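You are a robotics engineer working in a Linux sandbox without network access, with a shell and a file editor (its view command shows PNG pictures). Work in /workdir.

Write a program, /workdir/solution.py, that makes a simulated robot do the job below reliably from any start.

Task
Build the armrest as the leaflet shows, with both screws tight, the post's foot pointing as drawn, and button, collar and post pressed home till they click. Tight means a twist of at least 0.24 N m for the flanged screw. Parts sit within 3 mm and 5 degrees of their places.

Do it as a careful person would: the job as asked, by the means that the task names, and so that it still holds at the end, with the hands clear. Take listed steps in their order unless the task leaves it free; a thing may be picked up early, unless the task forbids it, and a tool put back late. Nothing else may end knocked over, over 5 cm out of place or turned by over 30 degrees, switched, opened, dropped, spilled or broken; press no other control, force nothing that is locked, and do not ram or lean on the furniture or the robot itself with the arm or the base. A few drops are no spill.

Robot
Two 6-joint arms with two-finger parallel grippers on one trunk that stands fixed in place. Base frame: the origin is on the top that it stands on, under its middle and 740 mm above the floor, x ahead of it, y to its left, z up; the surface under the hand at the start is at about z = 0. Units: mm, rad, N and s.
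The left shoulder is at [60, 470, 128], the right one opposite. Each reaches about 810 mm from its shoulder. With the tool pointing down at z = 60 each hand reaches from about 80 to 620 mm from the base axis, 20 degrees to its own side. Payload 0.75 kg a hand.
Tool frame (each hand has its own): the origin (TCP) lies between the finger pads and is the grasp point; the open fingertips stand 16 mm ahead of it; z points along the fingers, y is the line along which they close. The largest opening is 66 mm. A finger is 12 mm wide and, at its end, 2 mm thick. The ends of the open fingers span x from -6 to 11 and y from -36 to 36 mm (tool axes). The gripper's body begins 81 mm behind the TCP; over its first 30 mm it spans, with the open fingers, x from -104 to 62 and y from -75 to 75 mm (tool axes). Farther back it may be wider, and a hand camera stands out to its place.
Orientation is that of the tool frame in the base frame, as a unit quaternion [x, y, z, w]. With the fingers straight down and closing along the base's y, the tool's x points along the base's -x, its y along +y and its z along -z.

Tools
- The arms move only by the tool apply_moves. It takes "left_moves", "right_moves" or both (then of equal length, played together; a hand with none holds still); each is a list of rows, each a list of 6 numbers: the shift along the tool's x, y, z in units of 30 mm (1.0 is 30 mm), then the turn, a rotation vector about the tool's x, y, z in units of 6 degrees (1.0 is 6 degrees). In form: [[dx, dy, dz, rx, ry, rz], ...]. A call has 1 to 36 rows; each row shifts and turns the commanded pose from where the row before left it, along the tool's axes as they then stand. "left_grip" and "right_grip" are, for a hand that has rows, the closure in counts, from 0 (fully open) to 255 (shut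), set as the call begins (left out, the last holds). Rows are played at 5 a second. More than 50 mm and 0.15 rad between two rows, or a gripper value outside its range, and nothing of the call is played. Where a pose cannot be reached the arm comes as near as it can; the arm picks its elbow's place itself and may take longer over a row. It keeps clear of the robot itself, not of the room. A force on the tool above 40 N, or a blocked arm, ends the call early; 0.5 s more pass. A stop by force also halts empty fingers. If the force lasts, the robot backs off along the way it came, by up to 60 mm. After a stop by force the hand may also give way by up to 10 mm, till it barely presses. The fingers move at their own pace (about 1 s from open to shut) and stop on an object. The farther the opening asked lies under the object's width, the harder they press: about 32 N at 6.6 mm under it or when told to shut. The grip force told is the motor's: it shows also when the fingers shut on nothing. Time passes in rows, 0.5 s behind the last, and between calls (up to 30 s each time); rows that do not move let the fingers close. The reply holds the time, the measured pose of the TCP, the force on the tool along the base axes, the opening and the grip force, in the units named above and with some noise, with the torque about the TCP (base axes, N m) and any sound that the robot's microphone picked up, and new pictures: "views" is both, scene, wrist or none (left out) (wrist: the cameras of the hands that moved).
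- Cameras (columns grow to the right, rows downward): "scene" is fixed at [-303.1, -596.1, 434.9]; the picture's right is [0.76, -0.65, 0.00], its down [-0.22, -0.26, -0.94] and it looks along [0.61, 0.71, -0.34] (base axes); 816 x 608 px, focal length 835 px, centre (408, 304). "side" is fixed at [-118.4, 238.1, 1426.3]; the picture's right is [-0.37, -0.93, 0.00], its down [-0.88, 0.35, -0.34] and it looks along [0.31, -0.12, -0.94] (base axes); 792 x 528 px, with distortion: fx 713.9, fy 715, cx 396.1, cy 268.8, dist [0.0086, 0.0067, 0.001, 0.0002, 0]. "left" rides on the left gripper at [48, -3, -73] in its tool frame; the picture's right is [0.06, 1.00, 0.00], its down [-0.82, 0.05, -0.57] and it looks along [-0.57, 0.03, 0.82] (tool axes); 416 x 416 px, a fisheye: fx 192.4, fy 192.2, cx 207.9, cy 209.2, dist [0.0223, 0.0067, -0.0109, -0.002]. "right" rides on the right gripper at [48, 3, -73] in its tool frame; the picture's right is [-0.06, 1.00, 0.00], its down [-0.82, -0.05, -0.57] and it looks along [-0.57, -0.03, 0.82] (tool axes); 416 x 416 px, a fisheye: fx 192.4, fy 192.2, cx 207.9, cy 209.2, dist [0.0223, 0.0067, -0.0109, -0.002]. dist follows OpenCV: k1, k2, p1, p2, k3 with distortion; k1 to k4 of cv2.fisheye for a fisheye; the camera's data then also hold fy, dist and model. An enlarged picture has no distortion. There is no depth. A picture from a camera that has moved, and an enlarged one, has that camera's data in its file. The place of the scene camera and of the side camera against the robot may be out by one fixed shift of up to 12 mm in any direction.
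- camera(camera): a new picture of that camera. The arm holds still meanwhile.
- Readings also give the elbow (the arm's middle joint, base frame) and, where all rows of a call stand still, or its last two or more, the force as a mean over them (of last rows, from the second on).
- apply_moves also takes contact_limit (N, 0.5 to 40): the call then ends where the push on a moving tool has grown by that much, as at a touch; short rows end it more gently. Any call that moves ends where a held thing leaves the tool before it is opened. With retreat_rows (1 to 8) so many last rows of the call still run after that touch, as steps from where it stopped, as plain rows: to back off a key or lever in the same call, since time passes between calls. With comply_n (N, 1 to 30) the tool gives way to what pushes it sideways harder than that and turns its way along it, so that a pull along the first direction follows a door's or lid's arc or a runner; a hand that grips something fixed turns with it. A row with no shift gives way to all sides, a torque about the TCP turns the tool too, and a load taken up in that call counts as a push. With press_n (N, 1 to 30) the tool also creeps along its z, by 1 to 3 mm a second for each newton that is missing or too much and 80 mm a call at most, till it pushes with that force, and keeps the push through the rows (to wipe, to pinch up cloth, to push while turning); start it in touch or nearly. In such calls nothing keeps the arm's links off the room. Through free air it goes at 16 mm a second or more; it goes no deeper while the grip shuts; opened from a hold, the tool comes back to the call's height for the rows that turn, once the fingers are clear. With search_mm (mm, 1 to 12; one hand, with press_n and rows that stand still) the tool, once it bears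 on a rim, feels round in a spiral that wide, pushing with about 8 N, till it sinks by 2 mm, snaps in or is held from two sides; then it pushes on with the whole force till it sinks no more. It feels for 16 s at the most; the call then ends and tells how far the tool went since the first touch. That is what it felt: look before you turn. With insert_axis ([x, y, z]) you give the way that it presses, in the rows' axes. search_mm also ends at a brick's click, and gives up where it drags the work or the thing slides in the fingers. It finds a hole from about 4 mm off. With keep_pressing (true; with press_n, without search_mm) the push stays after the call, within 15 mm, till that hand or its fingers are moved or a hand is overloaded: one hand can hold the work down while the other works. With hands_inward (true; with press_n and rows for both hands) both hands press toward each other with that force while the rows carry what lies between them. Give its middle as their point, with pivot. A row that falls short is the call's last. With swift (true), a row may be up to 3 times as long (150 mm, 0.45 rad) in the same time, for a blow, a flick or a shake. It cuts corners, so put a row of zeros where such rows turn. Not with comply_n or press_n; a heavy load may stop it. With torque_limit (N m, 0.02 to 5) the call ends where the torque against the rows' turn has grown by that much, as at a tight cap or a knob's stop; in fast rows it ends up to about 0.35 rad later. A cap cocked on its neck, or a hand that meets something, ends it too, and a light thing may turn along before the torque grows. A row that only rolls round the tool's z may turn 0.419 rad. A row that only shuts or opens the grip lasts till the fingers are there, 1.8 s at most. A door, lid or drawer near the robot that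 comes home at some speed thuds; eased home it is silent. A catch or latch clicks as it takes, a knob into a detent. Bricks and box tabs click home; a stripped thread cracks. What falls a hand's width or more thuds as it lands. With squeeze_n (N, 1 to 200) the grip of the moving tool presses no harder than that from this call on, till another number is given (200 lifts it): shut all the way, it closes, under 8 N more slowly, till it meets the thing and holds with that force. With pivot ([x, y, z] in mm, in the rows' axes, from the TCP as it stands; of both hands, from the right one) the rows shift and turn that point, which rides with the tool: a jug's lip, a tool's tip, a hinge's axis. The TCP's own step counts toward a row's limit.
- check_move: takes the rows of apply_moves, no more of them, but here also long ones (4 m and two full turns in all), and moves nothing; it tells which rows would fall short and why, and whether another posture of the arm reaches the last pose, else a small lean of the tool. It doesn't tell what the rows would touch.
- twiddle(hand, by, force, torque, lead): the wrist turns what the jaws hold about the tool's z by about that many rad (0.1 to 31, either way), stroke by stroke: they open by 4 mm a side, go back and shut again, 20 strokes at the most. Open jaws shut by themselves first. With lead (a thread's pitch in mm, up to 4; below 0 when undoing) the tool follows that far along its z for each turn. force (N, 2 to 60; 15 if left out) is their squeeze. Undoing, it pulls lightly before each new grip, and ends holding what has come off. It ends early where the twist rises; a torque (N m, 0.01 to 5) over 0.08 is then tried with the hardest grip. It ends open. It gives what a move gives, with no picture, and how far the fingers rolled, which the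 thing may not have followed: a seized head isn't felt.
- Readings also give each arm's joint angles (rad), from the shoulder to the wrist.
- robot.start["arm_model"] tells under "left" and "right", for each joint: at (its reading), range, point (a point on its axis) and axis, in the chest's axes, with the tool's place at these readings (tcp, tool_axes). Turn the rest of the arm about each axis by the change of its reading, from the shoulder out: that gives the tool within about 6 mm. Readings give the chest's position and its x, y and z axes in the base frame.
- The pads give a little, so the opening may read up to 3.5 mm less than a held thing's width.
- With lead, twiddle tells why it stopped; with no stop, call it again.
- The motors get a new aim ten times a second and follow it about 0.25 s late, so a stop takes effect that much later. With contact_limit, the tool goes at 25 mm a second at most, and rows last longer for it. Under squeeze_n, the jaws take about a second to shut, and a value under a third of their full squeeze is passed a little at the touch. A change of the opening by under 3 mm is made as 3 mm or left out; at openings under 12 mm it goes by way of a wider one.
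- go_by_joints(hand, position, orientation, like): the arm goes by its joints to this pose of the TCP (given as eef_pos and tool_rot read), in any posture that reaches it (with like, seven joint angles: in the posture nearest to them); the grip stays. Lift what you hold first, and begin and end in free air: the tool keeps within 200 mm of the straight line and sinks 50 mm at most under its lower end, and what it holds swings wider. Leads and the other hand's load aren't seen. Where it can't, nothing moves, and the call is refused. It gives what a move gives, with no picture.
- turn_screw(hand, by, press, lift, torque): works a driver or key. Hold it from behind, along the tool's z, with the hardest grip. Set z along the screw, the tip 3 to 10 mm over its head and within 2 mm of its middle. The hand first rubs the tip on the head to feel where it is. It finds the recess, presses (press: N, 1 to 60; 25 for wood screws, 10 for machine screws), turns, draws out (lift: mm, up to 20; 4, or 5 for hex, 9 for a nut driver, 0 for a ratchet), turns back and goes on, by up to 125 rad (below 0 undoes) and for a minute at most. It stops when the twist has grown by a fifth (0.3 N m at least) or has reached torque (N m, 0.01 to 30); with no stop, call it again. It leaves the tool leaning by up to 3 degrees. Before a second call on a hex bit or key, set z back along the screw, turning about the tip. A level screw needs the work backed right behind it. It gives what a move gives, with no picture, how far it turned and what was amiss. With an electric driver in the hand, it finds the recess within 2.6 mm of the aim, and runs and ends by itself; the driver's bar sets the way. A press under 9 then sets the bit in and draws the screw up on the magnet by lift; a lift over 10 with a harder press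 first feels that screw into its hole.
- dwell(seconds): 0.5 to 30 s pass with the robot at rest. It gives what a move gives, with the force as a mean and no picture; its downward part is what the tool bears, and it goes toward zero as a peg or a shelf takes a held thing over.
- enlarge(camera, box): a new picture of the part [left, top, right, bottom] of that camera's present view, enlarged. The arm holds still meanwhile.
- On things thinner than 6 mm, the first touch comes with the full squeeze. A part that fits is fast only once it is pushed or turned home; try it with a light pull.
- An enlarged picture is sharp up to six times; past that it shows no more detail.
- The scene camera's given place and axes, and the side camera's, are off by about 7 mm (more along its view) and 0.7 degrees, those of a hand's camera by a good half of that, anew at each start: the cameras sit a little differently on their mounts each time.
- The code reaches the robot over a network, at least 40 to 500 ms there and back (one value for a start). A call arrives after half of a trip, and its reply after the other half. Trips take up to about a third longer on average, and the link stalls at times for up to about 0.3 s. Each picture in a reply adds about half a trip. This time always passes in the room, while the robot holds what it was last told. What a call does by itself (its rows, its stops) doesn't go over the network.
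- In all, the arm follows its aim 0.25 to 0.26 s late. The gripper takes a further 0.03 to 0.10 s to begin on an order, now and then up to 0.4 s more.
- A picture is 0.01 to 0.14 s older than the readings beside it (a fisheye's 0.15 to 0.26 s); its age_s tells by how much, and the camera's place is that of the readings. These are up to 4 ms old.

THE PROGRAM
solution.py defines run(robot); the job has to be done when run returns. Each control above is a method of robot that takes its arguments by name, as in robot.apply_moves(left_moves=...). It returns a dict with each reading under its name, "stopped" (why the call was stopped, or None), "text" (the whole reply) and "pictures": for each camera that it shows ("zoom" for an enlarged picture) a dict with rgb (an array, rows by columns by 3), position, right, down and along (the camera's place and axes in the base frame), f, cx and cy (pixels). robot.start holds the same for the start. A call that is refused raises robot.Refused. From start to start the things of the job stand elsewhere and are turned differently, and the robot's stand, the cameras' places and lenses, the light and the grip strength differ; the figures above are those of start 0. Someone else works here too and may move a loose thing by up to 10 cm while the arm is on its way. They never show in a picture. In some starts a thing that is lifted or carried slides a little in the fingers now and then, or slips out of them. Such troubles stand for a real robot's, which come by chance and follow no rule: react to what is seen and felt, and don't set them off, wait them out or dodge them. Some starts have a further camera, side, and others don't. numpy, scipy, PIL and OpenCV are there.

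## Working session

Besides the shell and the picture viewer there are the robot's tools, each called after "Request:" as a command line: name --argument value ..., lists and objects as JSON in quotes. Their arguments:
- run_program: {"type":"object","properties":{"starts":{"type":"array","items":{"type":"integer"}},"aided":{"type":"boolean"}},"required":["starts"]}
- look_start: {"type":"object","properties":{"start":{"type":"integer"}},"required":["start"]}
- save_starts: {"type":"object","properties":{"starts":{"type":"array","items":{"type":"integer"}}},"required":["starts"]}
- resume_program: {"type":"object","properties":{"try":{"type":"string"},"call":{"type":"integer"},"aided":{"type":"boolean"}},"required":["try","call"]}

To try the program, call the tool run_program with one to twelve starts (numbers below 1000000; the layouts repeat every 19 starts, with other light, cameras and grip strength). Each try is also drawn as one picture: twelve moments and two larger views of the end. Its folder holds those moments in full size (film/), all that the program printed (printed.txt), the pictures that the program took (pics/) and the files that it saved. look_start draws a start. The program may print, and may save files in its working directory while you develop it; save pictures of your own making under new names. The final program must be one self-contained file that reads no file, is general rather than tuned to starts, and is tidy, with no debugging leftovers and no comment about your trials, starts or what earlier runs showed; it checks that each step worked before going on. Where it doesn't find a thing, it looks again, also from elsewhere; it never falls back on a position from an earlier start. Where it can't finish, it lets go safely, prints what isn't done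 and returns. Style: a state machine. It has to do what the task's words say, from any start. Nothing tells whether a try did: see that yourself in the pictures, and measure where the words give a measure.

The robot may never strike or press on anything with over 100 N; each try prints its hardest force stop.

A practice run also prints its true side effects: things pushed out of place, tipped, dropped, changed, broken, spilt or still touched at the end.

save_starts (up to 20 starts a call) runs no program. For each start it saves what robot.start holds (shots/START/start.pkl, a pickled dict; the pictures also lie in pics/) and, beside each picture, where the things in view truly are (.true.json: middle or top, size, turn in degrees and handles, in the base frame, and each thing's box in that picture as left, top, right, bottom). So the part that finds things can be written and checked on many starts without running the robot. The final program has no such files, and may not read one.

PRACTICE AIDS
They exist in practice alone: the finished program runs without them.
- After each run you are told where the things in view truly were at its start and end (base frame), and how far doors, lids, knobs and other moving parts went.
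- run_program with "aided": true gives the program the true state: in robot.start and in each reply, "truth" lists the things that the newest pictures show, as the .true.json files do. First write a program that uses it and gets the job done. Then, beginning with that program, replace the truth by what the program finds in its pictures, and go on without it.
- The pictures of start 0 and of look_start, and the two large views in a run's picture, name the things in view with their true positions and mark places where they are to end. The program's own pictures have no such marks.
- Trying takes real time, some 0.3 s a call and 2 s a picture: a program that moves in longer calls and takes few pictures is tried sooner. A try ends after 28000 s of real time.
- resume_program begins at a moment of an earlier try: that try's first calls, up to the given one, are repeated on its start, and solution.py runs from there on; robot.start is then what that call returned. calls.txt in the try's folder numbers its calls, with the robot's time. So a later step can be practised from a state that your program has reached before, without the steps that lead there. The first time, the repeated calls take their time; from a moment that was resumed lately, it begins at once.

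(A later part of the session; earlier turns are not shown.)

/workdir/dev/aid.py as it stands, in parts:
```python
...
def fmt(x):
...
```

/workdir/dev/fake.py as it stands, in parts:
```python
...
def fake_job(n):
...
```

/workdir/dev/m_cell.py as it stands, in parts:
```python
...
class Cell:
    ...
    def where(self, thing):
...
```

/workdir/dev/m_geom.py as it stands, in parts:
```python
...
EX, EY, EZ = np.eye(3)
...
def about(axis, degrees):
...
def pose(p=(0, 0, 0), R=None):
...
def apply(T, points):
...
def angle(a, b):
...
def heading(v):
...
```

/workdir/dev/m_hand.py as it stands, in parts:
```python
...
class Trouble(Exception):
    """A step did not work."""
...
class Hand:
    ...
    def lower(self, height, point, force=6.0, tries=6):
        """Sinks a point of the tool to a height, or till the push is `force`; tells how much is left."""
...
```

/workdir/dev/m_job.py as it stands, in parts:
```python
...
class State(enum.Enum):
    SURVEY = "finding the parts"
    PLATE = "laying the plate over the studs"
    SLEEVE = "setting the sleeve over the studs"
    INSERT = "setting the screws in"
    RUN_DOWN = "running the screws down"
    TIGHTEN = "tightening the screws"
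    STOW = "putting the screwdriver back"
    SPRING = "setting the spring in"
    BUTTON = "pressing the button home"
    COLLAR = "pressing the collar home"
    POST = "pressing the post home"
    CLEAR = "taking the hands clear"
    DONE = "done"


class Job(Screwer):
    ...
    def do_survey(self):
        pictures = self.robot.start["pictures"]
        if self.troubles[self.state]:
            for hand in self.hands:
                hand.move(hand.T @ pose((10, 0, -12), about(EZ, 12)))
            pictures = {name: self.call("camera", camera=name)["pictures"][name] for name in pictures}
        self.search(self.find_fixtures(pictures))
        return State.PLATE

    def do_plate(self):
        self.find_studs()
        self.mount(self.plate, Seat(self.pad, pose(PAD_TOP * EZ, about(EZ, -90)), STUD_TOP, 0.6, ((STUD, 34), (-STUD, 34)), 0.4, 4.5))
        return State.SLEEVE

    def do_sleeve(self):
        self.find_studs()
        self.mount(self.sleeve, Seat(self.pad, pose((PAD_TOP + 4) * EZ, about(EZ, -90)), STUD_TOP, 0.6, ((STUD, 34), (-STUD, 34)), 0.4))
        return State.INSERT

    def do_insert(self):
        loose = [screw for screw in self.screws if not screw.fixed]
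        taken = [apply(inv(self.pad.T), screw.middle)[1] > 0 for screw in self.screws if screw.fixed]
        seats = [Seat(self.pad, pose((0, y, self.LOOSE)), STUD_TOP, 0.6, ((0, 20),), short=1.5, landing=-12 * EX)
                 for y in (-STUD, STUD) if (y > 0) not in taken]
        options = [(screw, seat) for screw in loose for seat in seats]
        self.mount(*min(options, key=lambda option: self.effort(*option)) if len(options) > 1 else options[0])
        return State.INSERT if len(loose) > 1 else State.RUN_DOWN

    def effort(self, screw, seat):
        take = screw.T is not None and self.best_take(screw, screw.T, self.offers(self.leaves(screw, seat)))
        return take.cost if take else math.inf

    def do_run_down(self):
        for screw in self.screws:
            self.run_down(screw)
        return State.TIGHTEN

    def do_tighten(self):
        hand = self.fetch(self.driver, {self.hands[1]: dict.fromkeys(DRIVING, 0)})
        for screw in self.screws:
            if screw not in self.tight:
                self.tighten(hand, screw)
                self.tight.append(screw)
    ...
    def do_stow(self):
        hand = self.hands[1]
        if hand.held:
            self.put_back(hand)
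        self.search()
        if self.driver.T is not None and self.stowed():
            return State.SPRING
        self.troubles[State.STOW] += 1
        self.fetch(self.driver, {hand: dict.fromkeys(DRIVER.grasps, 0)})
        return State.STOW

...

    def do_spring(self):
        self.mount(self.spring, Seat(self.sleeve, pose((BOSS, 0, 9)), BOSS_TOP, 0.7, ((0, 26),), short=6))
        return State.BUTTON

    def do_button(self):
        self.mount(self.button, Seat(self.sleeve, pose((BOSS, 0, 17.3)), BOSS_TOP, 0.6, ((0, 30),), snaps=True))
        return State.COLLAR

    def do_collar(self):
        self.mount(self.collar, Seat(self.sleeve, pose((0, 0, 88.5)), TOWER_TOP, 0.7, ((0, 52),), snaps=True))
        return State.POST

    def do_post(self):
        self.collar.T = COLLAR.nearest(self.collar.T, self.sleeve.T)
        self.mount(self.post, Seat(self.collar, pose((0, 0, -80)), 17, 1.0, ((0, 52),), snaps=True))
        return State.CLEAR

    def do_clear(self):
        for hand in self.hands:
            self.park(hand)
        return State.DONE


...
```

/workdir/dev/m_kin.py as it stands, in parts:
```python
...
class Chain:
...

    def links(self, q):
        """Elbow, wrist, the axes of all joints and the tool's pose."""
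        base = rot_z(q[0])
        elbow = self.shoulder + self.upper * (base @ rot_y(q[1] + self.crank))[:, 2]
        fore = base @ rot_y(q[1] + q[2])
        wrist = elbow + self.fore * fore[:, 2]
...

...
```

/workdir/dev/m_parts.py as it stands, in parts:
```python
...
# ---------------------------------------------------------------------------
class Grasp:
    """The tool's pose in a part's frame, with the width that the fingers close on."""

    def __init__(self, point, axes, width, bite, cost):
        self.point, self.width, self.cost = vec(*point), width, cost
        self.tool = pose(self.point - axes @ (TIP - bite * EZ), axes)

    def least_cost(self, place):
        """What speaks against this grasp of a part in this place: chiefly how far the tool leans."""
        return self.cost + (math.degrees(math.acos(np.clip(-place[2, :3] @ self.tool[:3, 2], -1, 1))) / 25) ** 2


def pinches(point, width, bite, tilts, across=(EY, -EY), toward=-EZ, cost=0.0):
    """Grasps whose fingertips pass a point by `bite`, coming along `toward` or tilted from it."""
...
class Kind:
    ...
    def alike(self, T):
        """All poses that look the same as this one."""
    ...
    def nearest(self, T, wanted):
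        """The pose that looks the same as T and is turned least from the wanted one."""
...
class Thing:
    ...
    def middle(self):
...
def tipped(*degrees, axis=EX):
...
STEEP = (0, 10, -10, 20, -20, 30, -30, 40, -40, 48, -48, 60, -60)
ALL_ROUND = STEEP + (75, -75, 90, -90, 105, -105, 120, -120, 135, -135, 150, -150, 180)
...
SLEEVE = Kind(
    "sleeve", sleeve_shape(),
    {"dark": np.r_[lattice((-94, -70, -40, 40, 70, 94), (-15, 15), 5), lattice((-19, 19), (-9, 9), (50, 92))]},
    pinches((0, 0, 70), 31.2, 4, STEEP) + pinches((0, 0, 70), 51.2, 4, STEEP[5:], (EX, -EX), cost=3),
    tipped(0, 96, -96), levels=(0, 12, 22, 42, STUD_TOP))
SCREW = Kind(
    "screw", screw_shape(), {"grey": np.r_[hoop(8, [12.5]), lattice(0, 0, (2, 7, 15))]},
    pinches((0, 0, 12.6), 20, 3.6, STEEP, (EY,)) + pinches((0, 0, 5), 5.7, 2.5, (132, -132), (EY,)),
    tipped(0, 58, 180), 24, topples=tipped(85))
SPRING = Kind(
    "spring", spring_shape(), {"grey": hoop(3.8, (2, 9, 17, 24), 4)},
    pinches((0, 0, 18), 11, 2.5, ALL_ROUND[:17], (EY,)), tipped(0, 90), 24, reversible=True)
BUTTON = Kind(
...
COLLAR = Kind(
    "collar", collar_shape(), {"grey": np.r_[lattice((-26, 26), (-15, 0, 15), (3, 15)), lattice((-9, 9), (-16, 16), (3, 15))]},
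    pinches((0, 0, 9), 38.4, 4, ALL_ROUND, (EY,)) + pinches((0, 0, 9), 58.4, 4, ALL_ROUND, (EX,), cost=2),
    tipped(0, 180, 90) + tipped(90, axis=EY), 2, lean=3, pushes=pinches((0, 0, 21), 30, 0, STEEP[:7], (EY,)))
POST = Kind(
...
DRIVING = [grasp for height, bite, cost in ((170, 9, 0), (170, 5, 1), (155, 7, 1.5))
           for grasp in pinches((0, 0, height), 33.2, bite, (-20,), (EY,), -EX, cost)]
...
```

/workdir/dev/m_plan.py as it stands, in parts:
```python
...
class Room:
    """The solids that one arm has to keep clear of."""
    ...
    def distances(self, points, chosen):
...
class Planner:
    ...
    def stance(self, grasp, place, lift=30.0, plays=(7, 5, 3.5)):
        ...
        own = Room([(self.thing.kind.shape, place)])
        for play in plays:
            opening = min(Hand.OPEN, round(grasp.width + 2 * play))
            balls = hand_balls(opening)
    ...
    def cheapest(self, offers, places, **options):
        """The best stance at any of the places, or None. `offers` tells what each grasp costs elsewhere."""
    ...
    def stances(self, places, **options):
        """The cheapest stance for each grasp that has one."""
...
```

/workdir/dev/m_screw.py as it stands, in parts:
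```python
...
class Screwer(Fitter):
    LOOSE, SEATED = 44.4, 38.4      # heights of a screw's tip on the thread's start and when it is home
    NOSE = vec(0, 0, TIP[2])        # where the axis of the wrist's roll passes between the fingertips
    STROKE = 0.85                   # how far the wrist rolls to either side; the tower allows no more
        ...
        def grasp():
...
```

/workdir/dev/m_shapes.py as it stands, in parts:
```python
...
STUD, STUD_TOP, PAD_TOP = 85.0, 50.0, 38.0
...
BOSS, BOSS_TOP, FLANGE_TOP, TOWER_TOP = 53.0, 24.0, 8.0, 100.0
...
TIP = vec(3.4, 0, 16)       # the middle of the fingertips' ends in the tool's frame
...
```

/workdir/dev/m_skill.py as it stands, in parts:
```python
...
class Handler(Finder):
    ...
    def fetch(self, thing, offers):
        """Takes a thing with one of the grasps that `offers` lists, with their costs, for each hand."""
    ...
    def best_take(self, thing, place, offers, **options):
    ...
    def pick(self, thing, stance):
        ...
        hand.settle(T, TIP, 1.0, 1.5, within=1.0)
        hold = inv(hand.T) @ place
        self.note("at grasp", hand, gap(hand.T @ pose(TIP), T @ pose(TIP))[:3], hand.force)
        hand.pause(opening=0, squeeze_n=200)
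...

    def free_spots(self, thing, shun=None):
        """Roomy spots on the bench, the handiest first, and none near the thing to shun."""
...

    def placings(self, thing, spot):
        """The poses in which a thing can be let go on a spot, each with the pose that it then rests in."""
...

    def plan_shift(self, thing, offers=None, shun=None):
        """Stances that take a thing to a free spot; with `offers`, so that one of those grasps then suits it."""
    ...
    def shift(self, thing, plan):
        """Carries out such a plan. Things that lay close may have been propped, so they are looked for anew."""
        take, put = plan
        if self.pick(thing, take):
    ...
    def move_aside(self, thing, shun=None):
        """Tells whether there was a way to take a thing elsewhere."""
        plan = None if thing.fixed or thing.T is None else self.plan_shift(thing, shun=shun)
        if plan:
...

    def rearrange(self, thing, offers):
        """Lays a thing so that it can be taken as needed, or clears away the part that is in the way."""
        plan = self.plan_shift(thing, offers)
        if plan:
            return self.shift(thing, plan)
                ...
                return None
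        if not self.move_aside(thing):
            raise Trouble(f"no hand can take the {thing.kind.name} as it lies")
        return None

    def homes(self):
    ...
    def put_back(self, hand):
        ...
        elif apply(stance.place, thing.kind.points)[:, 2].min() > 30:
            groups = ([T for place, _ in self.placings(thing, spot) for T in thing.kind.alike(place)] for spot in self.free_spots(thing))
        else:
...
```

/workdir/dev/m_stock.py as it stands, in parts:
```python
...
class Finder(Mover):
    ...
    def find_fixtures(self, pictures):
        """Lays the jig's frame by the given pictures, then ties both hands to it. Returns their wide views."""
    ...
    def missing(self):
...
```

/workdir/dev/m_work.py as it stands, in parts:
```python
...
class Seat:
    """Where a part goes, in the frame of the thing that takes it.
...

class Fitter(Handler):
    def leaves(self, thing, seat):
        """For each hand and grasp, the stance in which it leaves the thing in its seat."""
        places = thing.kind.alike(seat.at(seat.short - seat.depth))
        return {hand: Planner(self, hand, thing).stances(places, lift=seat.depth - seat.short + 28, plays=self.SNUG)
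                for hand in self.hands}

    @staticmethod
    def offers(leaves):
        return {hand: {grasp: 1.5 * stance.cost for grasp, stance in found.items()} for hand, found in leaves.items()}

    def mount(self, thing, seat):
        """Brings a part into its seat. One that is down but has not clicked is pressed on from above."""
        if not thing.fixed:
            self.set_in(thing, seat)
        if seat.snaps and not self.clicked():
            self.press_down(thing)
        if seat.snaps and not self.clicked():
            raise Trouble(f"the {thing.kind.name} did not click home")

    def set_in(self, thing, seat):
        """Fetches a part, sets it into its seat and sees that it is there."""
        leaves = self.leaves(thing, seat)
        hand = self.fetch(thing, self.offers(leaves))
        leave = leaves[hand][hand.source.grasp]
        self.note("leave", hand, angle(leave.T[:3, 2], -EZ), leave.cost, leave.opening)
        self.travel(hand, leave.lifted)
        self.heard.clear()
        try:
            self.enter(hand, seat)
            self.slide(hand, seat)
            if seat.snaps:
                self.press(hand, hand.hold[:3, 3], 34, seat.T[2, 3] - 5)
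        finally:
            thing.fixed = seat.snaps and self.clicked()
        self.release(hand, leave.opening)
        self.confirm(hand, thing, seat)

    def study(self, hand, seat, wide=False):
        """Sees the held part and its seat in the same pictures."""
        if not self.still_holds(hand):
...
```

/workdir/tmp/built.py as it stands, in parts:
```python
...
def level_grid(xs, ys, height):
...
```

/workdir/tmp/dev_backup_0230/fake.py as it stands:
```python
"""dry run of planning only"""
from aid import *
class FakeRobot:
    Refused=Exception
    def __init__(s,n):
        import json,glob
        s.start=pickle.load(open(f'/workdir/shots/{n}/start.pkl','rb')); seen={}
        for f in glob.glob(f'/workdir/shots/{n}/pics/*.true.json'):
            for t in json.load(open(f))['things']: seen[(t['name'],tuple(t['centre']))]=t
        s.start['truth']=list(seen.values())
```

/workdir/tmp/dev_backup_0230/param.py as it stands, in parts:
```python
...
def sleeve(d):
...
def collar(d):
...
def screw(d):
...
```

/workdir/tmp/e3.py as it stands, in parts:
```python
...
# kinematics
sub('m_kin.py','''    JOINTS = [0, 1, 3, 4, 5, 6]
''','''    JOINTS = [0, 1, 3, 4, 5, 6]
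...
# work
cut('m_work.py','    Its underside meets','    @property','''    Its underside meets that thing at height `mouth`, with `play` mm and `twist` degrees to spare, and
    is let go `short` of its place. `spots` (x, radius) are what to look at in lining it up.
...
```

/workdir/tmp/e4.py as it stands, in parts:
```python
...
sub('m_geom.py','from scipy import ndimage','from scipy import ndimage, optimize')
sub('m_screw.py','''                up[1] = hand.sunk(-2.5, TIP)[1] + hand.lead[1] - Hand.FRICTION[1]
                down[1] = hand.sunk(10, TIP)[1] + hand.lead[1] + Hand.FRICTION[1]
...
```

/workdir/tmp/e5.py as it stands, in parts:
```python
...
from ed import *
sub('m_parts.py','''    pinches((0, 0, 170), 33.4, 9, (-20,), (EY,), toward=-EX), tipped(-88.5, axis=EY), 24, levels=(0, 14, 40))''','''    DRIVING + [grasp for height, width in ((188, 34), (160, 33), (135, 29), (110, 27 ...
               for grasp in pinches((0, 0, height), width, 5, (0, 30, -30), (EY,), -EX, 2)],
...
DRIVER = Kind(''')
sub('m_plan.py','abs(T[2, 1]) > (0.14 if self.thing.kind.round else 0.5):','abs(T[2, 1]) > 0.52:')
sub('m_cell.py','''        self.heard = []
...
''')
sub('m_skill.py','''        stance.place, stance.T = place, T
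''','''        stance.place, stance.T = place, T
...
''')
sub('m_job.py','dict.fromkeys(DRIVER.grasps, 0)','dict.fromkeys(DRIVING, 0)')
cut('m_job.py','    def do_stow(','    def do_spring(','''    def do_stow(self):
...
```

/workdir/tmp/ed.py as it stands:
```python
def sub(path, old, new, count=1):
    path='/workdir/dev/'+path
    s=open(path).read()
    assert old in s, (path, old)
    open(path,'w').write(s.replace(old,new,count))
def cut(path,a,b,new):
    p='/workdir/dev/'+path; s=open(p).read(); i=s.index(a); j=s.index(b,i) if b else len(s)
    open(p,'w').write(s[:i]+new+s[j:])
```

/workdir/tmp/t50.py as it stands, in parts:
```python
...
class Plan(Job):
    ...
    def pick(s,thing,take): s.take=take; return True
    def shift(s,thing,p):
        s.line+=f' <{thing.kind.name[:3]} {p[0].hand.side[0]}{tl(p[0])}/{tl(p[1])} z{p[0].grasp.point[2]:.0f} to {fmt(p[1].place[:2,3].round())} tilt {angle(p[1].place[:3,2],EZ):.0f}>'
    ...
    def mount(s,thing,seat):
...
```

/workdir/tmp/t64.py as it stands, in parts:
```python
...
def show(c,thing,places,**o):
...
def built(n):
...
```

```bash
cd /workdir && cat > tmp/e1.py <<'E'
from ed import *
cut('m_skill.py','    def free_spots(','    def placings(','''    def free_spots(self, thing, crews, shun=None):
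        """Roomy spots on the bench, the handiest first. A hand of each crew reaches them; none is near the thing to shun."""
        room = Planner(self, self.hands[0], thing).room
        grid = level_grid(np.arange(110, 560, 15), np.arange(-420, 421, 15), 0).reshape(-1, 3)
        free = room.distances(grid + 10 * EZ, slice(None)).min(0)
        worth = np.minimum(free, thing.kind.radius + 45) - 0.04 * np.linalg.norm(grid - thing.middle, axis=1)
        worth[free < 0.4 * thing.kind.radius + 22] = -np.inf
        for crew in crews:
            worth -= np.min([hand.chain.strain(grid) for hand in crew], 0)
        if shun:
            worth[np.linalg.norm(grid - shun.middle, axis=1) < thing.kind.radius + shun.kind.radius + 70] = -np.inf
        for _ in range(14):
            if np.isfinite(worth.max()):
                spot = grid[worth.argmax()]
                worth[np.linalg.norm(grid - spot, axis=1) < 55] = -np.inf
                yield spot

''')
cut('m_skill.py','    def plan_shift(','    def shift(','''    def plan_shift(self, thing, start, offers=None, shun=None, shifts=1):
        """Cost and stances of taking a thing from `start` to a free spot, or None.

        With `offers`, one of those grasps is to suit the thing after so many shifts."""
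        planners = [Planner(self, hand, thing) for hand in self.hands]
        takes = {planner: found for planner in planners if (found := planner.stances(thing.kind.alike(start)))}
        crews = [[planner.hand for planner in takes]]
        if offers and shifts == 1:
            crews.append([hand for hand in offers if offers[hand]])
        plans = []
        for count, spot in enumerate(self.free_spots(thing, crews, shun) if all(crews) else ()):
            for place, rest in self.placings(thing, spot):
                puts = [(planner.cheapest({grasp: take.cost for grasp, take in found.items()}, thing.kind.alike(place), plays=self.SNUG), found)
                        for planner, found in takes.items()]
                for put, found in puts:
                    if put and shifts > 1:
                        if self.plan_shift(thing, rest, offers):
                            return put.cost, found[put.grasp], put
                    elif onward := put and (self.best_take(thing, rest, offers) if offers else put):
                        plans.append((put.cost + onward.cost + count / 2, found[put.grasp], put))
            if count >= 3 and (plans or shifts > 1):
                break
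        return min(plans, key=lambda plan: plan[0], default=None)

''')
sub('m_skill.py','take, put = plan','_, take, put = plan')
sub('m_skill.py','self.plan_shift(thing, shun=shun)','self.plan_shift(thing, thing.T, shun=shun)')
sub('m_skill.py','plan = self.plan_shift(thing, offers)\n','plan = self.plan_shift(thing, thing.T, offers) or self.plan_shift(thing, thing.T, offers, shifts=2)\n')
sub('m_skill.py','''        if not self.move_aside(thing):
            raise Trouble(f"no hand can take the {thing.kind.name} as it lies")
        return None
''','''        raise Trouble(f"no hand can take the {thing.kind.name} as it lies")
''')
sub('m_skill.py','for spot in self.free_spots(thing))','for spot in self.free_spots(thing, [[hand]]))')
sub('m_kin.py','    def links(self, q):','''    def strain(self, points):
        """How awkward it is to work at each of these points on the bench: 0 at a handy distance, infinite out of reach."""
        ahead, across = (points - self.shoulder).T[:2]
        far = np.hypot(ahead, across)
        strain = np.interp(far, (250, 330, 450, 590), (16, 0, 0, 21), np.inf, np.inf)
        return np.where(np.abs(np.arctan2(across, ahead)) < self.INWARD - 0.06, strain, np.inf)

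    def links(self, q):''')
sub('m_parts.py','pinches((0, 0, 5), 5.7, 2.5, (132, -132), (EY,)),','pinches((0, 0, 5), 5.7, 2.5, (132, -132, 150, -150, 165, -165, 180), (EY,)),')
sub('m_parts.py','pinches((0, 0, 18), 11, 2.5, ALL_ROUND[:17], (EY,)), tipped','pinches((0, 0, 18), 11, 2.5, ALL_ROUND[:17], (EY,)) + pinches((0, 0, 18), 11, 0.5, STEEP[7:], (EY,), cost=1),\n    tipped')
cut('m_job.py','        options = [(screw, seat)','    def do_run_down(','''        efforts = {(screw, seat): self.effort(screw, seat) for screw in loose for seat in seats}
        pairs = min((list(zip(loose, order)) for order in itertools.permutations(seats)), key=lambda pairs: sum(map(efforts.get, pairs)))
        self.mount(*min(pairs, key=efforts.get))
        return State.INSERT if len(loose) > 1 else State.RUN_DOWN

    def effort(self, screw, seat):
        """What it costs to bring a screw to a seat; much, if it has to be laid otherwise first."""
        take = screw.T is not None and self.best_take(screw, screw.T, self.offers(self.leaves(screw, seat)))
        return min(take.cost, 40) if take else 40

''')
E
cd tmp && python e1.py && cd .. && sed -i 's/def shift(s,thing,p):/def shift(s,thing,p):\n        p=p[1:]/' tmp/t50.py && (time python tmp/t50.py 0 > tmp/o0.txt 2>&1 & time python tmp/t50.py 1 > tmp/o1.txt 2>&1; wait); cat tmp/o0.txt tmp/o1.txt | sort -n
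```

```text
 0 pla:l0/0(2) sle:l0/0(1) scr:r0/0(2) scr:l10/10(2) drv:1 55..-50:4 65..-40:9 spr:r20/20(4) but:r10/10(1) col:r20/20(3) pos:r16/73(14)
 1 pla:l10/10(2) sle:l10/10(1) scr:r0/0(1) scr:NONE[13, 2][18s] drv:1 55..-50:3 55..-50:6 spr:r10/10(2) but:r20/20(2) <pos l28/16 z122 to [586.0 413.0] tilt 88> col:NONE[24, 15] <pos l7/7 z122 to [286.0 215.0] tilt 88> pos:r7/82(19)
 2 pla:l10/10(4) sle:l20/20(2) scr:l10/10(2) scr:NONE[0, 13][8s] drv:1 55..-50:4 55..-50:2 spr:r10/10(1) but:r10/10(1) col:r20/20(2) <pos r3/2 z95 to [586.0 -412.0] tilt 88> pos:r16/73(13)
 3 pla:l10/10(2) sle:l10/10(1) scr:r0/0(1) scr:l0/0(2) drv:1 55..-50:5 55..-50:3 spr:r10/10(2) but:r10/10(1) col:r30/30(7) <pos r8/2 z95 to [586.0 -382.0] tilt 88> pos:r16/73(13)
 4 pla:l0/0(2) sle:l10/10(0) scr:l0/0(1) scr:r0/0(2) drv:2 80..-25:4 70..-35:5 spr:r20/20(6) but:r20/20(2) col:r10/10(1) pos:r11/73(13)
 5 pla:l10/10(4) sle:l20/20(2) scr:r0/0(1) scr:l30/30(5) drv:1 55..-50:4 55..-50:2 spr:r10/10(2) but:r10/10(1) col:r20/20(8) pos:r15/73(13)
 6 pla:l10/10(4) sle:l20/20(2) scr:r0/0(1) scr:r18/40(7) drv:1 55..-50:2 55..-50:4 spr:r10/10(1) but:r10/10(1) col:r30/30(10) pos:r28/73(14)
 7 pla:l10/10(4) sle:l20/20(2) scr:l0/0(1) scr:NONE[0, 13][8s] drv:1 55..-50:2 55..-50:4 spr:r10/10(1) but:r10/10(1) col:r20/20(2) <pos r2/2 z95 to [132.0 -124.0] tilt 88> pos:r16/73(13)
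 8 pla:l10/10(4) sle:l20/20(2) scr:l0/0(1) scr:r20/20(6) drv:1 55..-50:2 55..-50:4 spr:r10/10(3) but:r10/10(1) col:r20/20(2) pos:r16/73(13)
 9 pla:l0/0(3) sle:l0/0(0) scr:l0/0(1) scr:r10/10(2) drv:1 60..-45:3 60..-45:13 spr:l10/10(4) but:r20/20(2) col:l20/20(2) pos:r16/73(17)
10 pla:l10/10(4) sle:l20/20(2) scr:l0/0(1) scr:NONE[0, 13][9s] drv:1 55..-50:4 55..-50:2 spr:r42/48(12) but:r40/40(10) col:r20/20(2) <pos r11/19 z95 to [177.0 -132.0] tilt 88> pos:r16/73(13)
11 pla:l10/10(4) sle:l20/20(2) scr:l0/0(1) scr:NONE[0, 13][4s] drv:1 55..-50:4 55..-50:2 spr:r10/10(1) but:r10/10(1) col:r20/20(2) <pos r4/2 z95 to [132.0 -124.0] tilt 88> pos:r16/73(13)
12 pla:l10/10(4) sle:l20/20(2) scr:l0/0(1) scr:NONE[0, 13][4s] drv:1 55..-50:4 55..-50:2 spr:NONE[0, 18] but:r10/10(1) col:r20/20(2) pos:r16/73(16)
13 pla:l10/10(4) sle:l20/20(2) scr:r0/0(1) scr:l20/20(5) drv:1 55..-50:2 55..-50:4 spr:r10/10(1) but:r10/10(1) <pos r13/7 z122 to [578.0 -442.0] tilt 88> col:r10/10(5) pos:r16/73(13)
14 pla:l0/0(2) sle:l10/10(0) scr:r10/10(2) scr:l20/20(5) drv:1 55..-50:4 65..-40:9 spr:r20/20(3) but:r20/20(2) col:l10/10(1) pos:r16/73(13)
15 pla:l10/10(2) sle:l10/10(1) scr:r0/0(1) scr:l20/20(4) drv:1 55..-50:3 55..-50:5 <spr l0/0 z18 to [253.0 139.0] tilt 90> spr:l42/48(13)[5s] but:r10/10(1) col:r30/30(5) pos:r16/73(13)
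16 pla:l0/0(2) sle:l10/10(0) scr:l10/10(2) scr:r20/20(7) drv:1 55..-50:4 65..-40:9 spr:r10/10(1) but:r10/10(2) col:r20/20(5) <pos l21/73 z95 to [472.0 387.0] tilt 180> <pos l73/19 z95 to [432.0 319.0] tilt 88> pos:l16/73(13)[11s]
17 pla:l0/0(2) sle:l0/0(1) scr:l0/0(1) scr:l10/10(5) drv:1 65..-40:9 55..-50:4 spr:r10/10(1) but:r10/10(1) col:r20/20(3) pos:r16/73(16)
18 pla:l10/10(4) sle:l20/20(2) scr:r0/0(1) scr:l0/0(1) drv:1 55..-50:2 55..-50:4 spr:r10/10(2) but:r10/10(1) col:r40/40(7) pos:r16/73(14)
real	2m26.606s
user	2m25.103s
sys	0m0.235s

real	2m43.876s
user	2m42.926s
sys	0m0.146s
```

```bash
cd /workdir && cat > tmp/t66.py <<'E'
from t64 import *
print('1 tilt 2 joints 3 arm 4 bench 5 room')
for n in (2,7,10,11,12):
    c=built(n)
    for s in c.screws:
        print(n,'screw',fmt(s.middle),fmt(s.T[:3,2]),'jig',fmt(c.jig[:3,3]))
        show(c,s,SCREW.alike(s.T))
    print([fmt(p[:2]) for p in c.free_spots(s,[c.hands[:1],c.hands[1:]])])
c=built(12); s=c.spring; print('spring',fmt(s.middle),fmt(s.T[:3,2])); show(c,s,SPRING.alike(s.T))
c=built(16); s=c.post; print('post',fmt(s.middle),fmt(s.T[:3,2]),fmt(s.T[:3,1])); show(c,s,POST.alike(s.T))
E
cd tmp && python t66.py
```

```text
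1 tilt 2 joints 3 arm 4 bench 5 room
2 screw [246.0 -75.0 8.0] [0.00 0.00 1.00] jig [395.0 -15.0 0.0]
   left 0:25 10:25 -10:25 20:25 -20:25 30:25 -30:25 40:25 -40:25 48:234 -48:235 60:234 -60:234
   right 0:25 10:25 -10:25 20:25 -20:25 30:25 -30:25 40:235 -40:25 48:234 -48:235 60:24 -60:24
2 screw [517.0 106.0 8.0] [0.00 0.00 1.00] jig [395.0 -15.0 0.0]
   left 0:ok2 10:ok0 -10:ok0 20:ok1 -20:ok1 30:ok1 -30:ok1 40:ok3 -40:ok3 48:234 -48:ok4 60:234 -60:234
   right 0:2 10:2 -10:2 20:2 -20:2 30:2 -30:2 40:2 -40:2 48:23 -48:235 60:234 -60:234
['[230.0 90.0]', '[215.0 30.0]', '[290.0 60.0]']
7 screw [294.0 109.0 8.0] [0.00 0.00 1.00] jig [395.0 -15.0 0.0]
   left 0:ok0 10:ok0 -10:ok0 20:ok1 -20:ok1 30:ok1 -30:ok1 40:ok3 -40:ok3 48:24 -48:25 60:24 -60:24
   right 0:2 10:ok3 -10:2 20:ok1 -20:ok1 30:ok2 -30:ok1 40:ok3 -40:ok3 48:234 -48:235 60:234 -60:234
7 screw [430.0 -167.0 8.0] [0.00 0.00 1.00] jig [395.0 -15.0 0.0]
   left 0:2 10:2 -10:2 20:2 -20:2 30:2 -30:2 40:2 -40:2 48:234 -48:235 60:234 -60:234
   right 0:25 10:25 -10:25 20:25 -20:25 30:25 -30:25 40:235 -40:25 48:234 -48:235 60:234 -60:234
['[230.0 90.0]', '[215.0 0.0]', '[290.0 60.0]']
10 screw [296.0 -73.0 8.0] [0.00 0.00 1.00] jig [395.0 -15.0 0.0]
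   left 0:2 10:25 -10:25 20:25 -20:25 30:25 -30:25 40:235 -40:25 48:234 -48:235 60:24 -60:24
   right 0:25 10:25 -10:25 20:25 -20:25 30:25 -30:25 40:25 -40:25 48:24 -48:25 60:24 -60:24
10 screw [289.0 65.0 8.0] [0.00 0.00 1.00] jig [395.0 -15.0 0.0]
   left 0:ok0 10:ok0 -10:ok0 20:ok1 -20:ok1 30:ok2 -30:ok1 40:ok3 -40:ok3 48:24 -48:25 60:24 -60:24
   right 0:ok2 10:ok0 -10:ok0 20:ok1 -20:ok1 30:ok2 -30:ok1 40:25 -40:ok3 48:234 -48:235 60:234 -60:234
['[230.0 90.0]', '[215.0 30.0]', '[215.0 -30.0]', '[290.0 60.0]']
11 screw [466.0 -77.0 8.0] [0.00 0.00 1.00] jig [395.0 -15.0 0.0]
   left 0:2 10:2 -10:2 20:2 -20:2 30:25 -30:25 40:25 -40:25 48:24 -48:25 60:24 -60:24
   right 0:25 10:25 -10:25 20:25 -20:25 30:25 -30:25 40:25 -40:25 48:24 -48:25 60:24 -60:24
11 screw [269.0 108.0 8.0] [0.00 0.00 1.00] jig [395.0 -15.0 0.0]
   left 0:ok0 10:ok0 -10:ok0 20:ok1 -20:ok1 30:ok1 -30:ok1 40:ok3 -40:ok3 48:24 -48:25 60:24 -60:24
   right 0:2 10:ok2 -10:ok2 20:ok1 -20:ok1 30:ok1 -30:ok1 40:ok3 -40:ok3 48:234 -48:235 60:234 -60:234
['[230.0 90.0]', '[215.0 30.0]', '[215.0 -30.0]', '[290.0 60.0]']
12 screw [469.0 -17.0 8.0] [0.00 0.00 1.00] jig [395.0 -15.0 0.0]
   left 0:2 10:2 -10:2 20:25 -20:25 30:25 -30:25 40:25 -40:25 48:24 -48:25 60:24 -60:24
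   right 0:2 10:25 -10:25 20:25 -20:25 30:25 -30:25 40:25 -40:25 48:24 -48:25 60:24 -60:24
12 screw [286.0 275.0 8.0] [0.00 0.00 1.00] jig [395.0 -15.0 0.0]
   left 0:ok0 10:ok0 -10:ok0 20:ok1 -20:ok1 30:ok1 -30:ok1 40:ok3 -40:ok3 48:24 -48:ok4 60:24 -60:24
   right 0:2 10:2 -10:2 20:2 -20:2 30:2 -30:2 40:2 -40:2 48:2 -48:2 60:2 -60:2
['[230.0 90.0]', '[215.0 30.0]', '[215.0 -30.0]', '[290.0 60.0]']
spring [475.0 32.0 5.4] [1.00 -0.00 0.00]
   left 30:2 -30:2 40:24 -40:24 48:24 -48:24 60:24 -60:24 75:245 -75:245 90:24 -90:24 40*:245 -40*:24 48*:245 -48*:245 60*:245 -60*:245
   right 30:2 -30:2 40:24 -40:24 48:24 -48:24 60:24 -60:24 75:24 -75:24 90:24 -90:24 40*:245 -40*:24 48*:245 -48*:245 60*:245 -60*:245
post [432.9 22.0 28.5] [0.09 -1.00 0.03] [-0.98 -0.08 0.16]
   left 73:2 82:2 62:2 73*:2 62*:2 90*:2 107*:ok5 73*:2 90*:2 107*:ok5 73*:2
   right 73:2 82:2 62:5 73*:2 62*:5 90*:2 107*:2 73*:2 90*:2 107*:2 73*:2
```

```bash
cd /workdir && cat > tmp/e1.py <<'E'
from ed import *
# grasps
cut('m_parts.py','class Grasp:','    def least_cost','''class Grasp:
    """The tool's pose in a part's frame, with the width that the fingers close on.

    With a `ledge`, the fingertips sink by that much more, till they rest on the part."""

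    def __init__(self, point, axes, width, bite, cost, ledge=0.0):
        self.point, self.width, self.cost, self.ledge = vec(*point), width, cost, ledge
        self.tool = pose(self.point - axes @ (TIP - bite * EZ), axes)

''')
cut('m_parts.py','    pinches((0, 0, 12.6), 20','    tipped(0, 58, 180)','''    pinches((0, 0, 12.6), 20, 3.6, STEEP, (EY,)) + pinches((0, 0, 5), 5.7, 2.5, (132, -132, 150, -150, 165, -165, 180), (EY,))
    + [Grasp((0, 0, 14.5), DOWN, 10.8, 0, 9, ledge=1.5)],
''')
sub('m_parts.py','''pinches((0, 0, 9), 58.4, 4, ALL_ROUND, (EX,), cost=2),''','''pinches((0, 0, 9), 58.4, 4, ALL_ROUND, (EX,), cost=2)
    + pinches((0, 0, 15), 38.4, 2, STEEP[:9], (EY,), cost=6) + pinches((0, 0, 15), 58.4, 2, STEEP[:9], (EX,), cost=8),''')
sub('m_plan.py','''        for play in plays:
''','''        for play in plays[-1:] if grasp.ledge else plays:
''')
sub('m_skill.py','''        hold = inv(hand.T) @ place
''','''        if grasp.ledge:
            hand.lower(apply(T, TIP)[2] - grasp.ledge - 1.5, TIP, 4)
        hold = inv(hand.T) @ place
''')
sub('m_skill.py','def rearrange(self, thing, offers):','def rearrange(self, thing, offers, shun=None):')
sub('m_skill.py','plan = self.plan_shift(thing, thing.T, offers) or self.plan_shift(thing, thing.T, offers, shifts=2)','plan = self.plan_shift(thing, thing.T, offers, shun) or self.plan_shift(thing, thing.T, offers, shun, 2)')
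sub('m_skill.py','if self.plan_shift(thing, rest, offers):','if self.plan_shift(thing, rest, offers, shun):')
sub('m_skill.py','''            worth[np.linalg.norm(grid - shun.middle, axis=1) < thing.kind.radius + shun.kind.radius + 70] = -np.inf
''','''            worth[Room([(shun.kind.shape, shun.T)]).distances(grid, slice(None)).min(0) < thing.kind.radius + 85] = -np.inf
''')
# seats
sub('m_work.py','''class Fitter(Handler):
    def leaves(self, thing, seat):
        """For each hand and grasp, the stance in which it leaves the thing in its seat."""
''','''class Fitter(Handler):
    LOOSE, SEATED = 44.4, 38.4      # heights of a screw's tip on the thread's start and when it is home

    def __init__(self, robot):
        super().__init__(robot)
        across, holes = about(EZ, -90), ((STUD, 34), (-STUD, 34))
        self.seats = {
            self.plate: Seat(self.pad, pose(PAD_TOP * EZ, across), STUD_TOP, 0.6, holes, twist=0.4, short=4.5),
            self.sleeve: Seat(self.pad, pose((PAD_TOP + 4) * EZ, across), STUD_TOP, 0.6, holes, twist=0.4),
            **{screw: Seat(self.pad, pose((0, y, self.LOOSE)), STUD_TOP, 0.6, ((0, 20),), short=1.5, landing=-12 * EX)
               for screw, y in zip(self.screws, (-STUD, STUD))},
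            self.spring: Seat(self.sleeve, pose((BOSS, 0, 9)), BOSS_TOP, 0.7, ((0, 26),), short=6),
            self.button: Seat(self.sleeve, pose((BOSS, 0, 17.3)), BOSS_TOP, 0.6, ((0, 30),), snaps=True),
            self.collar: Seat(self.sleeve, pose((0, 0, 88.5)), TOWER_TOP, 0.7, ((0, 52),), snaps=True),
            self.post: Seat(self.collar, pose((0, 0, -80)), 17, 1.0, ((0, 52),), snaps=True)}

    @contextlib.contextmanager
    def foreseen(self, thing):
        """The bench as it will be at this part's turn: earlier parts in their seats, later ones cleared away."""
        now, parts = {part: part.T for part in self.seats}, list(self.seats)
        for part in parts:
            if part is not thing:
                part.T = self.seats[part].T if parts.index(part) < parts.index(thing) else None
        try:
            yield
        finally:
            for part, T in now.items():
                part.T = T

    def keep_in_reach(self, thing):
        """Moves a part that could no longer be taken once the sleeve's tower stands beside it."""
        for _ in range(3):
            with self.foreseen(thing):
                offers, tower = self.offers(self.leaves(thing)), Thing(SLEEVE, self.sleeve.T)
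                if thing.T is None or self.best_take(thing, thing.T, offers) or self.plan_shift(thing, thing.T, offers):
                    return
            self.rearrange(thing, offers, tower)

    def leaves(self, thing):
        """For each hand and grasp, the stance in which it leaves the thing in its seat."""
        seat = self.seats[thing]
''')
sub('m_work.py','''    def mount(self, thing, seat):
        """Brings a part into its seat. One that is down but has not clicked is pressed on from above."""
''','''    def mount(self, thing):
        """Brings a part into its seat. One that is down but has not clicked is pressed on from above."""
        seat = self.seats[thing]
''')
sub('m_work.py','leaves = self.leaves(thing, seat)','leaves = self.leaves(thing)')
sub('m_screw.py','''    LOOSE, SEATED = 44.4, 38.4      # heights of a screw's tip on the thread's start and when it is home
''','')
sub('m_job.py','''    PLATE = "laying''','''    ARRANGE = "laying the parts within reach"
    PLATE = "laying''')
cut('m_job.py','        self.search(self.find_fixtures(pictures))','    def do_run_down','''        self.search(self.find_fixtures(pictures))
        return State.ARRANGE

    def do_arrange(self):
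        if self.troubles[self.state] < 2:
            self.search()
            if self.missing():
                self.move_aside(self.post)
            self.pair_screws()
            for thing in list(self.seats)[2:]:
                self.keep_in_reach(thing)
        return State.PLATE

    def pair_screws(self):
        """The screws are alike, so each is meant for the stud on its own side."""
        right, left = self.screws
        if all(screw.T is not None and not screw.fixed for screw in self.screws) and right.middle[1] > left.middle[1]:
            right.T, left.T = left.T, right.T

    def do_plate(self):
        self.find_studs()
        self.mount(self.plate)
        return State.SLEEVE

    def do_sleeve(self):
        self.find_studs()
        self.mount(self.sleeve)
        return State.INSERT

    def do_insert(self):
        self.pair_screws()
        for screw in self.screws:
            self.mount(screw)
        return State.RUN_DOWN

''')
cut('m_job.py','    def do_spring(self):','    def do_clear','''    def do_spring(self):
        self.mount(self.spring)
        return State.BUTTON

    def do_button(self):
        self.mount(self.button)
        return State.COLLAR

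    def do_collar(self):
        self.mount(self.collar)
        self.collar.T = COLLAR.nearest(self.collar.T, self.sleeve.T)
        return State.POST

    def do_post(self):
        self.mount(self.post)
        return State.CLEAR

''')
sub('m_job.py','''            self.search()
            if self.missing():
                self.move_aside(self.post)
''','''            if self.missing():
                self.move_aside(self.post)
''')
E
cd tmp && python e1.py && cd .. && cat > tmp/t50.py <<'E'
import sys; sys.path.insert(0,'/workdir/dev')
from fake import *
class Plan(Job):
    def note(s,*a): pass
    def find_studs(s): pass
    def search(s,*a): pass
    def pick(s,thing,take): s.take=take; return True
    def shift(s,thing,p):
        p=p[1:]
        s.line+=f' <{thing.kind.name[:3]} {p[0].hand.side[0]}{tl(p[0])}/{tl(p[1])} z{p[0].grasp.point[2]:.0f} to {fmt(apply(p[1].place,thing.kind.middle)[:2].round())} tilt {angle(p[1].place[:3,2],EZ):.0f}>'
        thing.T=p[1].place; s.shifts=getattr(s,'shifts',0)+1
        if thing.kind is SCREW and 100>angle(thing.T[:3,2],EZ)>70: thing.T=pose(thing.middle*(1,1,0),about(EZ,heading(thing.T[:3,2])+90))@SCREW.rests[1]
    def mount(s,thing):
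        t0=time.time(); leaves=s.leaves(thing); offers=s.offers(leaves)
        try:
            s.fetch(thing,offers); take=s.take
            lv=leaves[take.hand][take.grasp]; s.line+=f' {thing.kind.name[:3]}:{take.hand.side[0]}{tl(take)}/{tl(lv)}{"h"*(take.grasp.ledge>0)}({take.cost:.0f})'
        except Trouble as e: s.line+=f' {thing.kind.name[:3]}:NONE{[len(v) for v in leaves.values()]}@{fmt(thing.middle.round())}{fmt(thing.T[:3,2])}'
        if time.time()-t0>5: s.line+='[%.0fs]'%(time.time()-t0)
        thing.T=s.seats[thing].T; thing.fixed=True
tl=lambda st:'%.0f'%angle(st.T[:3,2],-EZ)
def dry(c,name,driver=True):
    c.__class__=Plan; c.line=name
    if c.missing(): print(name,'missing',[t.kind.name for t in c.missing()]); return
    t0=time.time()
    try: c.do_arrange()
    except Trouble as e: c.line+=f' ARR:{e}'
    c.line+=' A[%.0fs]'%(time.time()-t0)
    for f in (c.do_plate,c.do_sleeve,c.do_insert): f()
    if driver:
        h=c.hands[1]; take=c.best_take(c.driver,c.driver.T,{h:dict.fromkeys(DRIVING,0)}); c.line+=' drv:'+('%.0f'%take.cost if take else 'NONE')
    for f in (c.do_spring,c.do_button,c.do_collar,c.do_post): f()
    print(c.line,flush=True)
if __name__=='__main__':
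    for n in (range(int(sys.argv[1]),19,2) if len(sys.argv)==2 else map(int,sys.argv[2:])): dry(fake_job(n),f'{n:2d}')
E
(python tmp/t50.py 0 > tmp/o0.txt 2>&1 & python tmp/t50.py 1 > tmp/o1.txt 2>&1; wait); cat tmp/o0.txt tmp/o1.txt | sort -n
```

```text
 0 A[5s] pla:l0/0(2) sle:l0/0(1) scr:r0/0(2) scr:l10/10(2) drv:1 spr:r20/20(4) but:r10/10(1) col:r20/20(3) pos:r16/73(14)
 1 ARR:no hand can take the screw as it lies A[19s] pla:l10/10(2) sle:l10/10(1) scr:r0/0(1) scr:NONE[14, 2]@[234.0 2.0 8.0][-0.00 -0.00 -1.00][17s] drv:1 spr:r10/10(2) but:r20/20(2) col:r30/30(23) <pos l28/16 z122 to [215.0 165.0] tilt 88> pos:r7/82(19)
 2 A[6s] pla:l10/10(4) sle:l20/20(2) scr:r0/0h(27) scr:l10/10(2) drv:1 spr:r10/10(1) but:r10/10(1) col:r20/20(2) <pos r3/2 z95 to [500.0 -420.0] tilt 88> pos:r16/73(13)
 3 A[5s] pla:l10/10(2) sle:l10/10(1) scr:r0/0(1) scr:l0/0(2) drv:1 spr:r10/10(2) but:r10/10(1) col:r30/30(7) <pos r8/2 z95 to [500.0 -390.0] tilt 88> pos:r16/73(13)
 4 A[5s] pla:l0/0(2) sle:l10/10(0) scr:r0/0(2) scr:l0/0(1) drv:2 spr:r20/20(6) but:r20/20(2) col:r10/10(1) pos:r11/73(13)
 5 A[5s] pla:l10/10(4) sle:l20/20(2) scr:r0/0(1) scr:l30/30(5) drv:1 spr:r10/10(2) but:r10/10(1) col:r20/20(8) pos:r15/73(13)
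 6 A[5s] pla:l10/10(4) sle:l20/20(2) scr:r0/0(1) scr:r18/40(7) drv:1 spr:r10/10(1) but:r10/10(1) col:r30/30(10) pos:r28/73(14)
 7 A[6s] pla:l10/10(4) sle:l20/20(2) scr:r0/0h(27) scr:l0/0(1) drv:1 spr:r10/10(1) but:r10/10(1) col:r20/20(2) <pos r2/2 z95 to [140.0 -210.0] tilt 88> pos:r16/73(13)
 8 A[5s] pla:l10/10(4) sle:l20/20(2) scr:r20/20(6) scr:l0/0(1) drv:1 spr:r10/10(3) but:r10/10(1) col:r20/20(2) pos:r16/73(13)
 9 A[5s] pla:l0/0(3) sle:l0/0(0) scr:r10/10(2) scr:l0/0(1) drv:1 spr:l10/10(4) but:r20/20(2) col:l20/20(2) pos:r16/73(17)
10 A[6s] pla:l10/10(4) sle:l20/20(2) scr:r0/0h(27) scr:l0/0(1) drv:1 spr:r42/48(12) but:r40/40(10) col:r20/20(2) <pos r11/19 z95 to [140.0 -210.0] tilt 88> pos:r16/73(13)
11 A[6s] pla:l10/10(4) sle:l20/20(2) scr:r0/0h(28) scr:l0/0(1) drv:1 spr:r10/10(1) but:r10/10(1) col:r20/20(2) <pos r4/2 z95 to [140.0 -210.0] tilt 88> pos:r16/73(13)
12 <scr r20/20 z13 to [365.0 -225.0] tilt 0> ARR:no hand can take the spring as it lies A[7s] pla:l10/10(4) sle:l20/20(2) scr:r0/0(1) scr:l0/0(1) drv:1 spr:NONE[0, 18]@[475.0 32.0 5.0][1.00 -0.00 0.00] but:r10/10(1) col:r20/20(2) pos:r16/73(16)
13 A[5s] pla:l10/10(4) sle:l20/20(2) scr:r0/0(1) scr:l20/20(5) drv:1 spr:r10/10(1) but:r10/10(1) <col r0/0 z15 to [440.0 -360.0] tilt 0> col:r20/20(2) pos:r22/73(14)
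14 A[5s] pla:l0/0(2) sle:l10/10(0) scr:r10/10(2) scr:l20/20(5) drv:1 spr:r20/20(3) but:r20/20(2) col:l10/10(1) pos:r16/73(13)
15 A[8s] pla:l10/10(2) sle:l10/10(1) scr:r0/0(1) scr:l20/20(4) drv:1 <spr l0/0 z18 to [260.0 150.0] tilt 90> spr:l42/48(13) but:r10/10(1) col:r30/30(5) pos:r16/73(13)
16 <pos l21/73 z95 to [470.0 375.0] tilt 180> A[16s] pla:l0/0(2) sle:l10/10(0) scr:r20/20(4) scr:l10/10(2) drv:1 spr:r10/10(1) but:r10/10(1) col:r20/20(5) <pos l73/19 z95 to [455.0 405.0] tilt 88> pos:l16/73(13)
17 A[5s] pla:l0/0(2) sle:l0/0(1) scr:l10/10(4) scr:l0/0(2) drv:1 spr:r10/10(1) but:r10/10(1) col:r20/20(3) pos:r16/73(16)
18 A[5s] pla:l10/10(4) sle:l20/20(2) scr:r0/0(1) scr:l0/0(1) drv:1 spr:r10/10(2) but:r10/10(1) col:r40/40(7) pos:r16/73(14)
```

```bash
cd /workdir && cat > tmp/t66.py <<'E'
from t64 import *
print('1 tilt 2 joints 3 arm 4 bench 5 room')
c=fake_job(1); s=max(c.screws,key=lambda s:angle(s.T[:3,2],EZ)); show(c,s,SCREW.alike(s.T))
for p in ((200,200,0),(300,250,0),(200,-200,0),(330,-200,0)):
    print(p); show(c,s,SCREW.alike(pose(p)@SCREW.rests[2]))
    print(' topple'); show(c,s,[T for y in range(0,360,30) for T in SCREW.alike(pose(p,about(EZ,y))@SCREW.topples[0])],plays=c.SNUG)
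c=fake_job(12); s=c.spring; print('spring',fmt(s.middle),fmt(s.T[:3,2])); show(c,s,SPRING.alike(s.T)[::24]+SPRING.alike(s.T)[12::24])
c=fake_job(16); s=c.post; print('post',fmt(s.middle),fmt(s.T[:3,2]),fmt(s.T[:3,1])); show(c,s,POST.alike(s.T))
print([ (t.kind.name,fmt(t.middle)) for t in c.things])
E
cd tmp && python t66.py
```

```text
1 tilt 2 joints 3 arm 4 bench 5 room
   left 132:25 -132:24 150:ok2 -150:ok3 165:ok1 -165:ok1 180:ok0
   right 132:25 -132:24 150:ok2 -150:ok3 165:ok1 -165:ok1 180:ok0
(200, 200, 0)
   left 132:ok4 -132:24 150:ok1 -150:ok1 165:ok0 -165:ok0 180:ok0
   right 132:ok4 -132:24 150:2 -150:ok4 165:2 -165:2 180:2
 topple
   left 30:24 -30:24 40:ok3 -40:ok3 48:ok2 -48:ok2 60:ok1 -60:ok1 132:24 -132:ok4
   right 30:24 -30:24 40:ok4 -40:245 48:24 -48:ok4 60:24 -60:24 132:24 -132:ok4
(300, 250, 0)
   left 132:25 -132:24 150:25 -150:25 165:25 -165:25 180:25
   right 132:2 -132:2 150:2 -150:2 165:2 -165:2 180:2
 topple
   left 30:234 -30:234 40:245 -40:245 48:245 -48:245 60:245 -60:245 132:234 -132:245
   right 30:2 -30:2 40:2 -40:2 48:2 -48:2 60:2 -60:2 132:2 -132:2
(200, -200, 0)
   left 132:ok4 -132:24 150:2 -150:ok4 165:2 -165:2 180:2
   right 132:ok4 -132:24 150:ok1 -150:ok1 165:ok0 -165:ok0 180:ok0
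 topple
   left 30:24 -30:24 40:ok4 -40:245 48:24 -48:ok4 60:24 -60:24 132:24 -132:ok4
   right 30:24 -30:24 40:ok4 -40:ok3 48:ok2 -48:ok2 60:ok1 -60:ok1 132:24 -132:ok4
(330, -200, 0)
   left 132:ok4 -132:24 150:2 -150:2 165:2 -165:2 180:2
   right 132:ok4 -132:24 150:ok1 -150:ok1 165:ok0 -165:ok0 180:ok0
 topple
   left 30:24 -30:24 40:ok4 -40:245 48:24 -48:ok5 60:24 -60:24 132:24 -132:ok4
   right 30:24 -30:24 40:ok3 -40:ok3 48:ok2 -48:ok2 60:ok1 -60:ok1 132:24 -132:ok4
spring [475.0 32.0 5.4] [1.00 -0.00 0.00]
   left 
   right 
post [432.9 22.0 28.5] [0.09 -1.00 0.03] [-0.98 -0.08 0.16]
   left 73:2 82:2 62:2 73*:2 62*:2 90*:2 107*:ok5 73*:2 90*:2 107*:ok5 73*:2
   right 73:2 82:2 62:5 73*:2 62*:5 90*:2 107*:2 73*:2 90*:2 107*:2 73*:2
[('stand', '[0.00 0.00 0.00]'), ('pad', '[345.0 35.0 44.0]'), ('leaflet', '[601.8 75.0 131.4]'), ('plate', '[335.0 240.0 24.0]'), ('screwdriver', '[447.1 -235.5 15.5]'), ('sleeve', '[345.0 418.0 50.0]'), ('post', '[432.9 22.0 28.5]'), ('screw', '[506.0 -44.0 8.0]'), ('screw', '[159.0 -22.0 8.0]'), ('spring', '[277.0 -190.0 13.0]'), ('button', '[498.0 -88.0 11.0]'), ('collar', '[443.0 -101.0 8.5]')]
```

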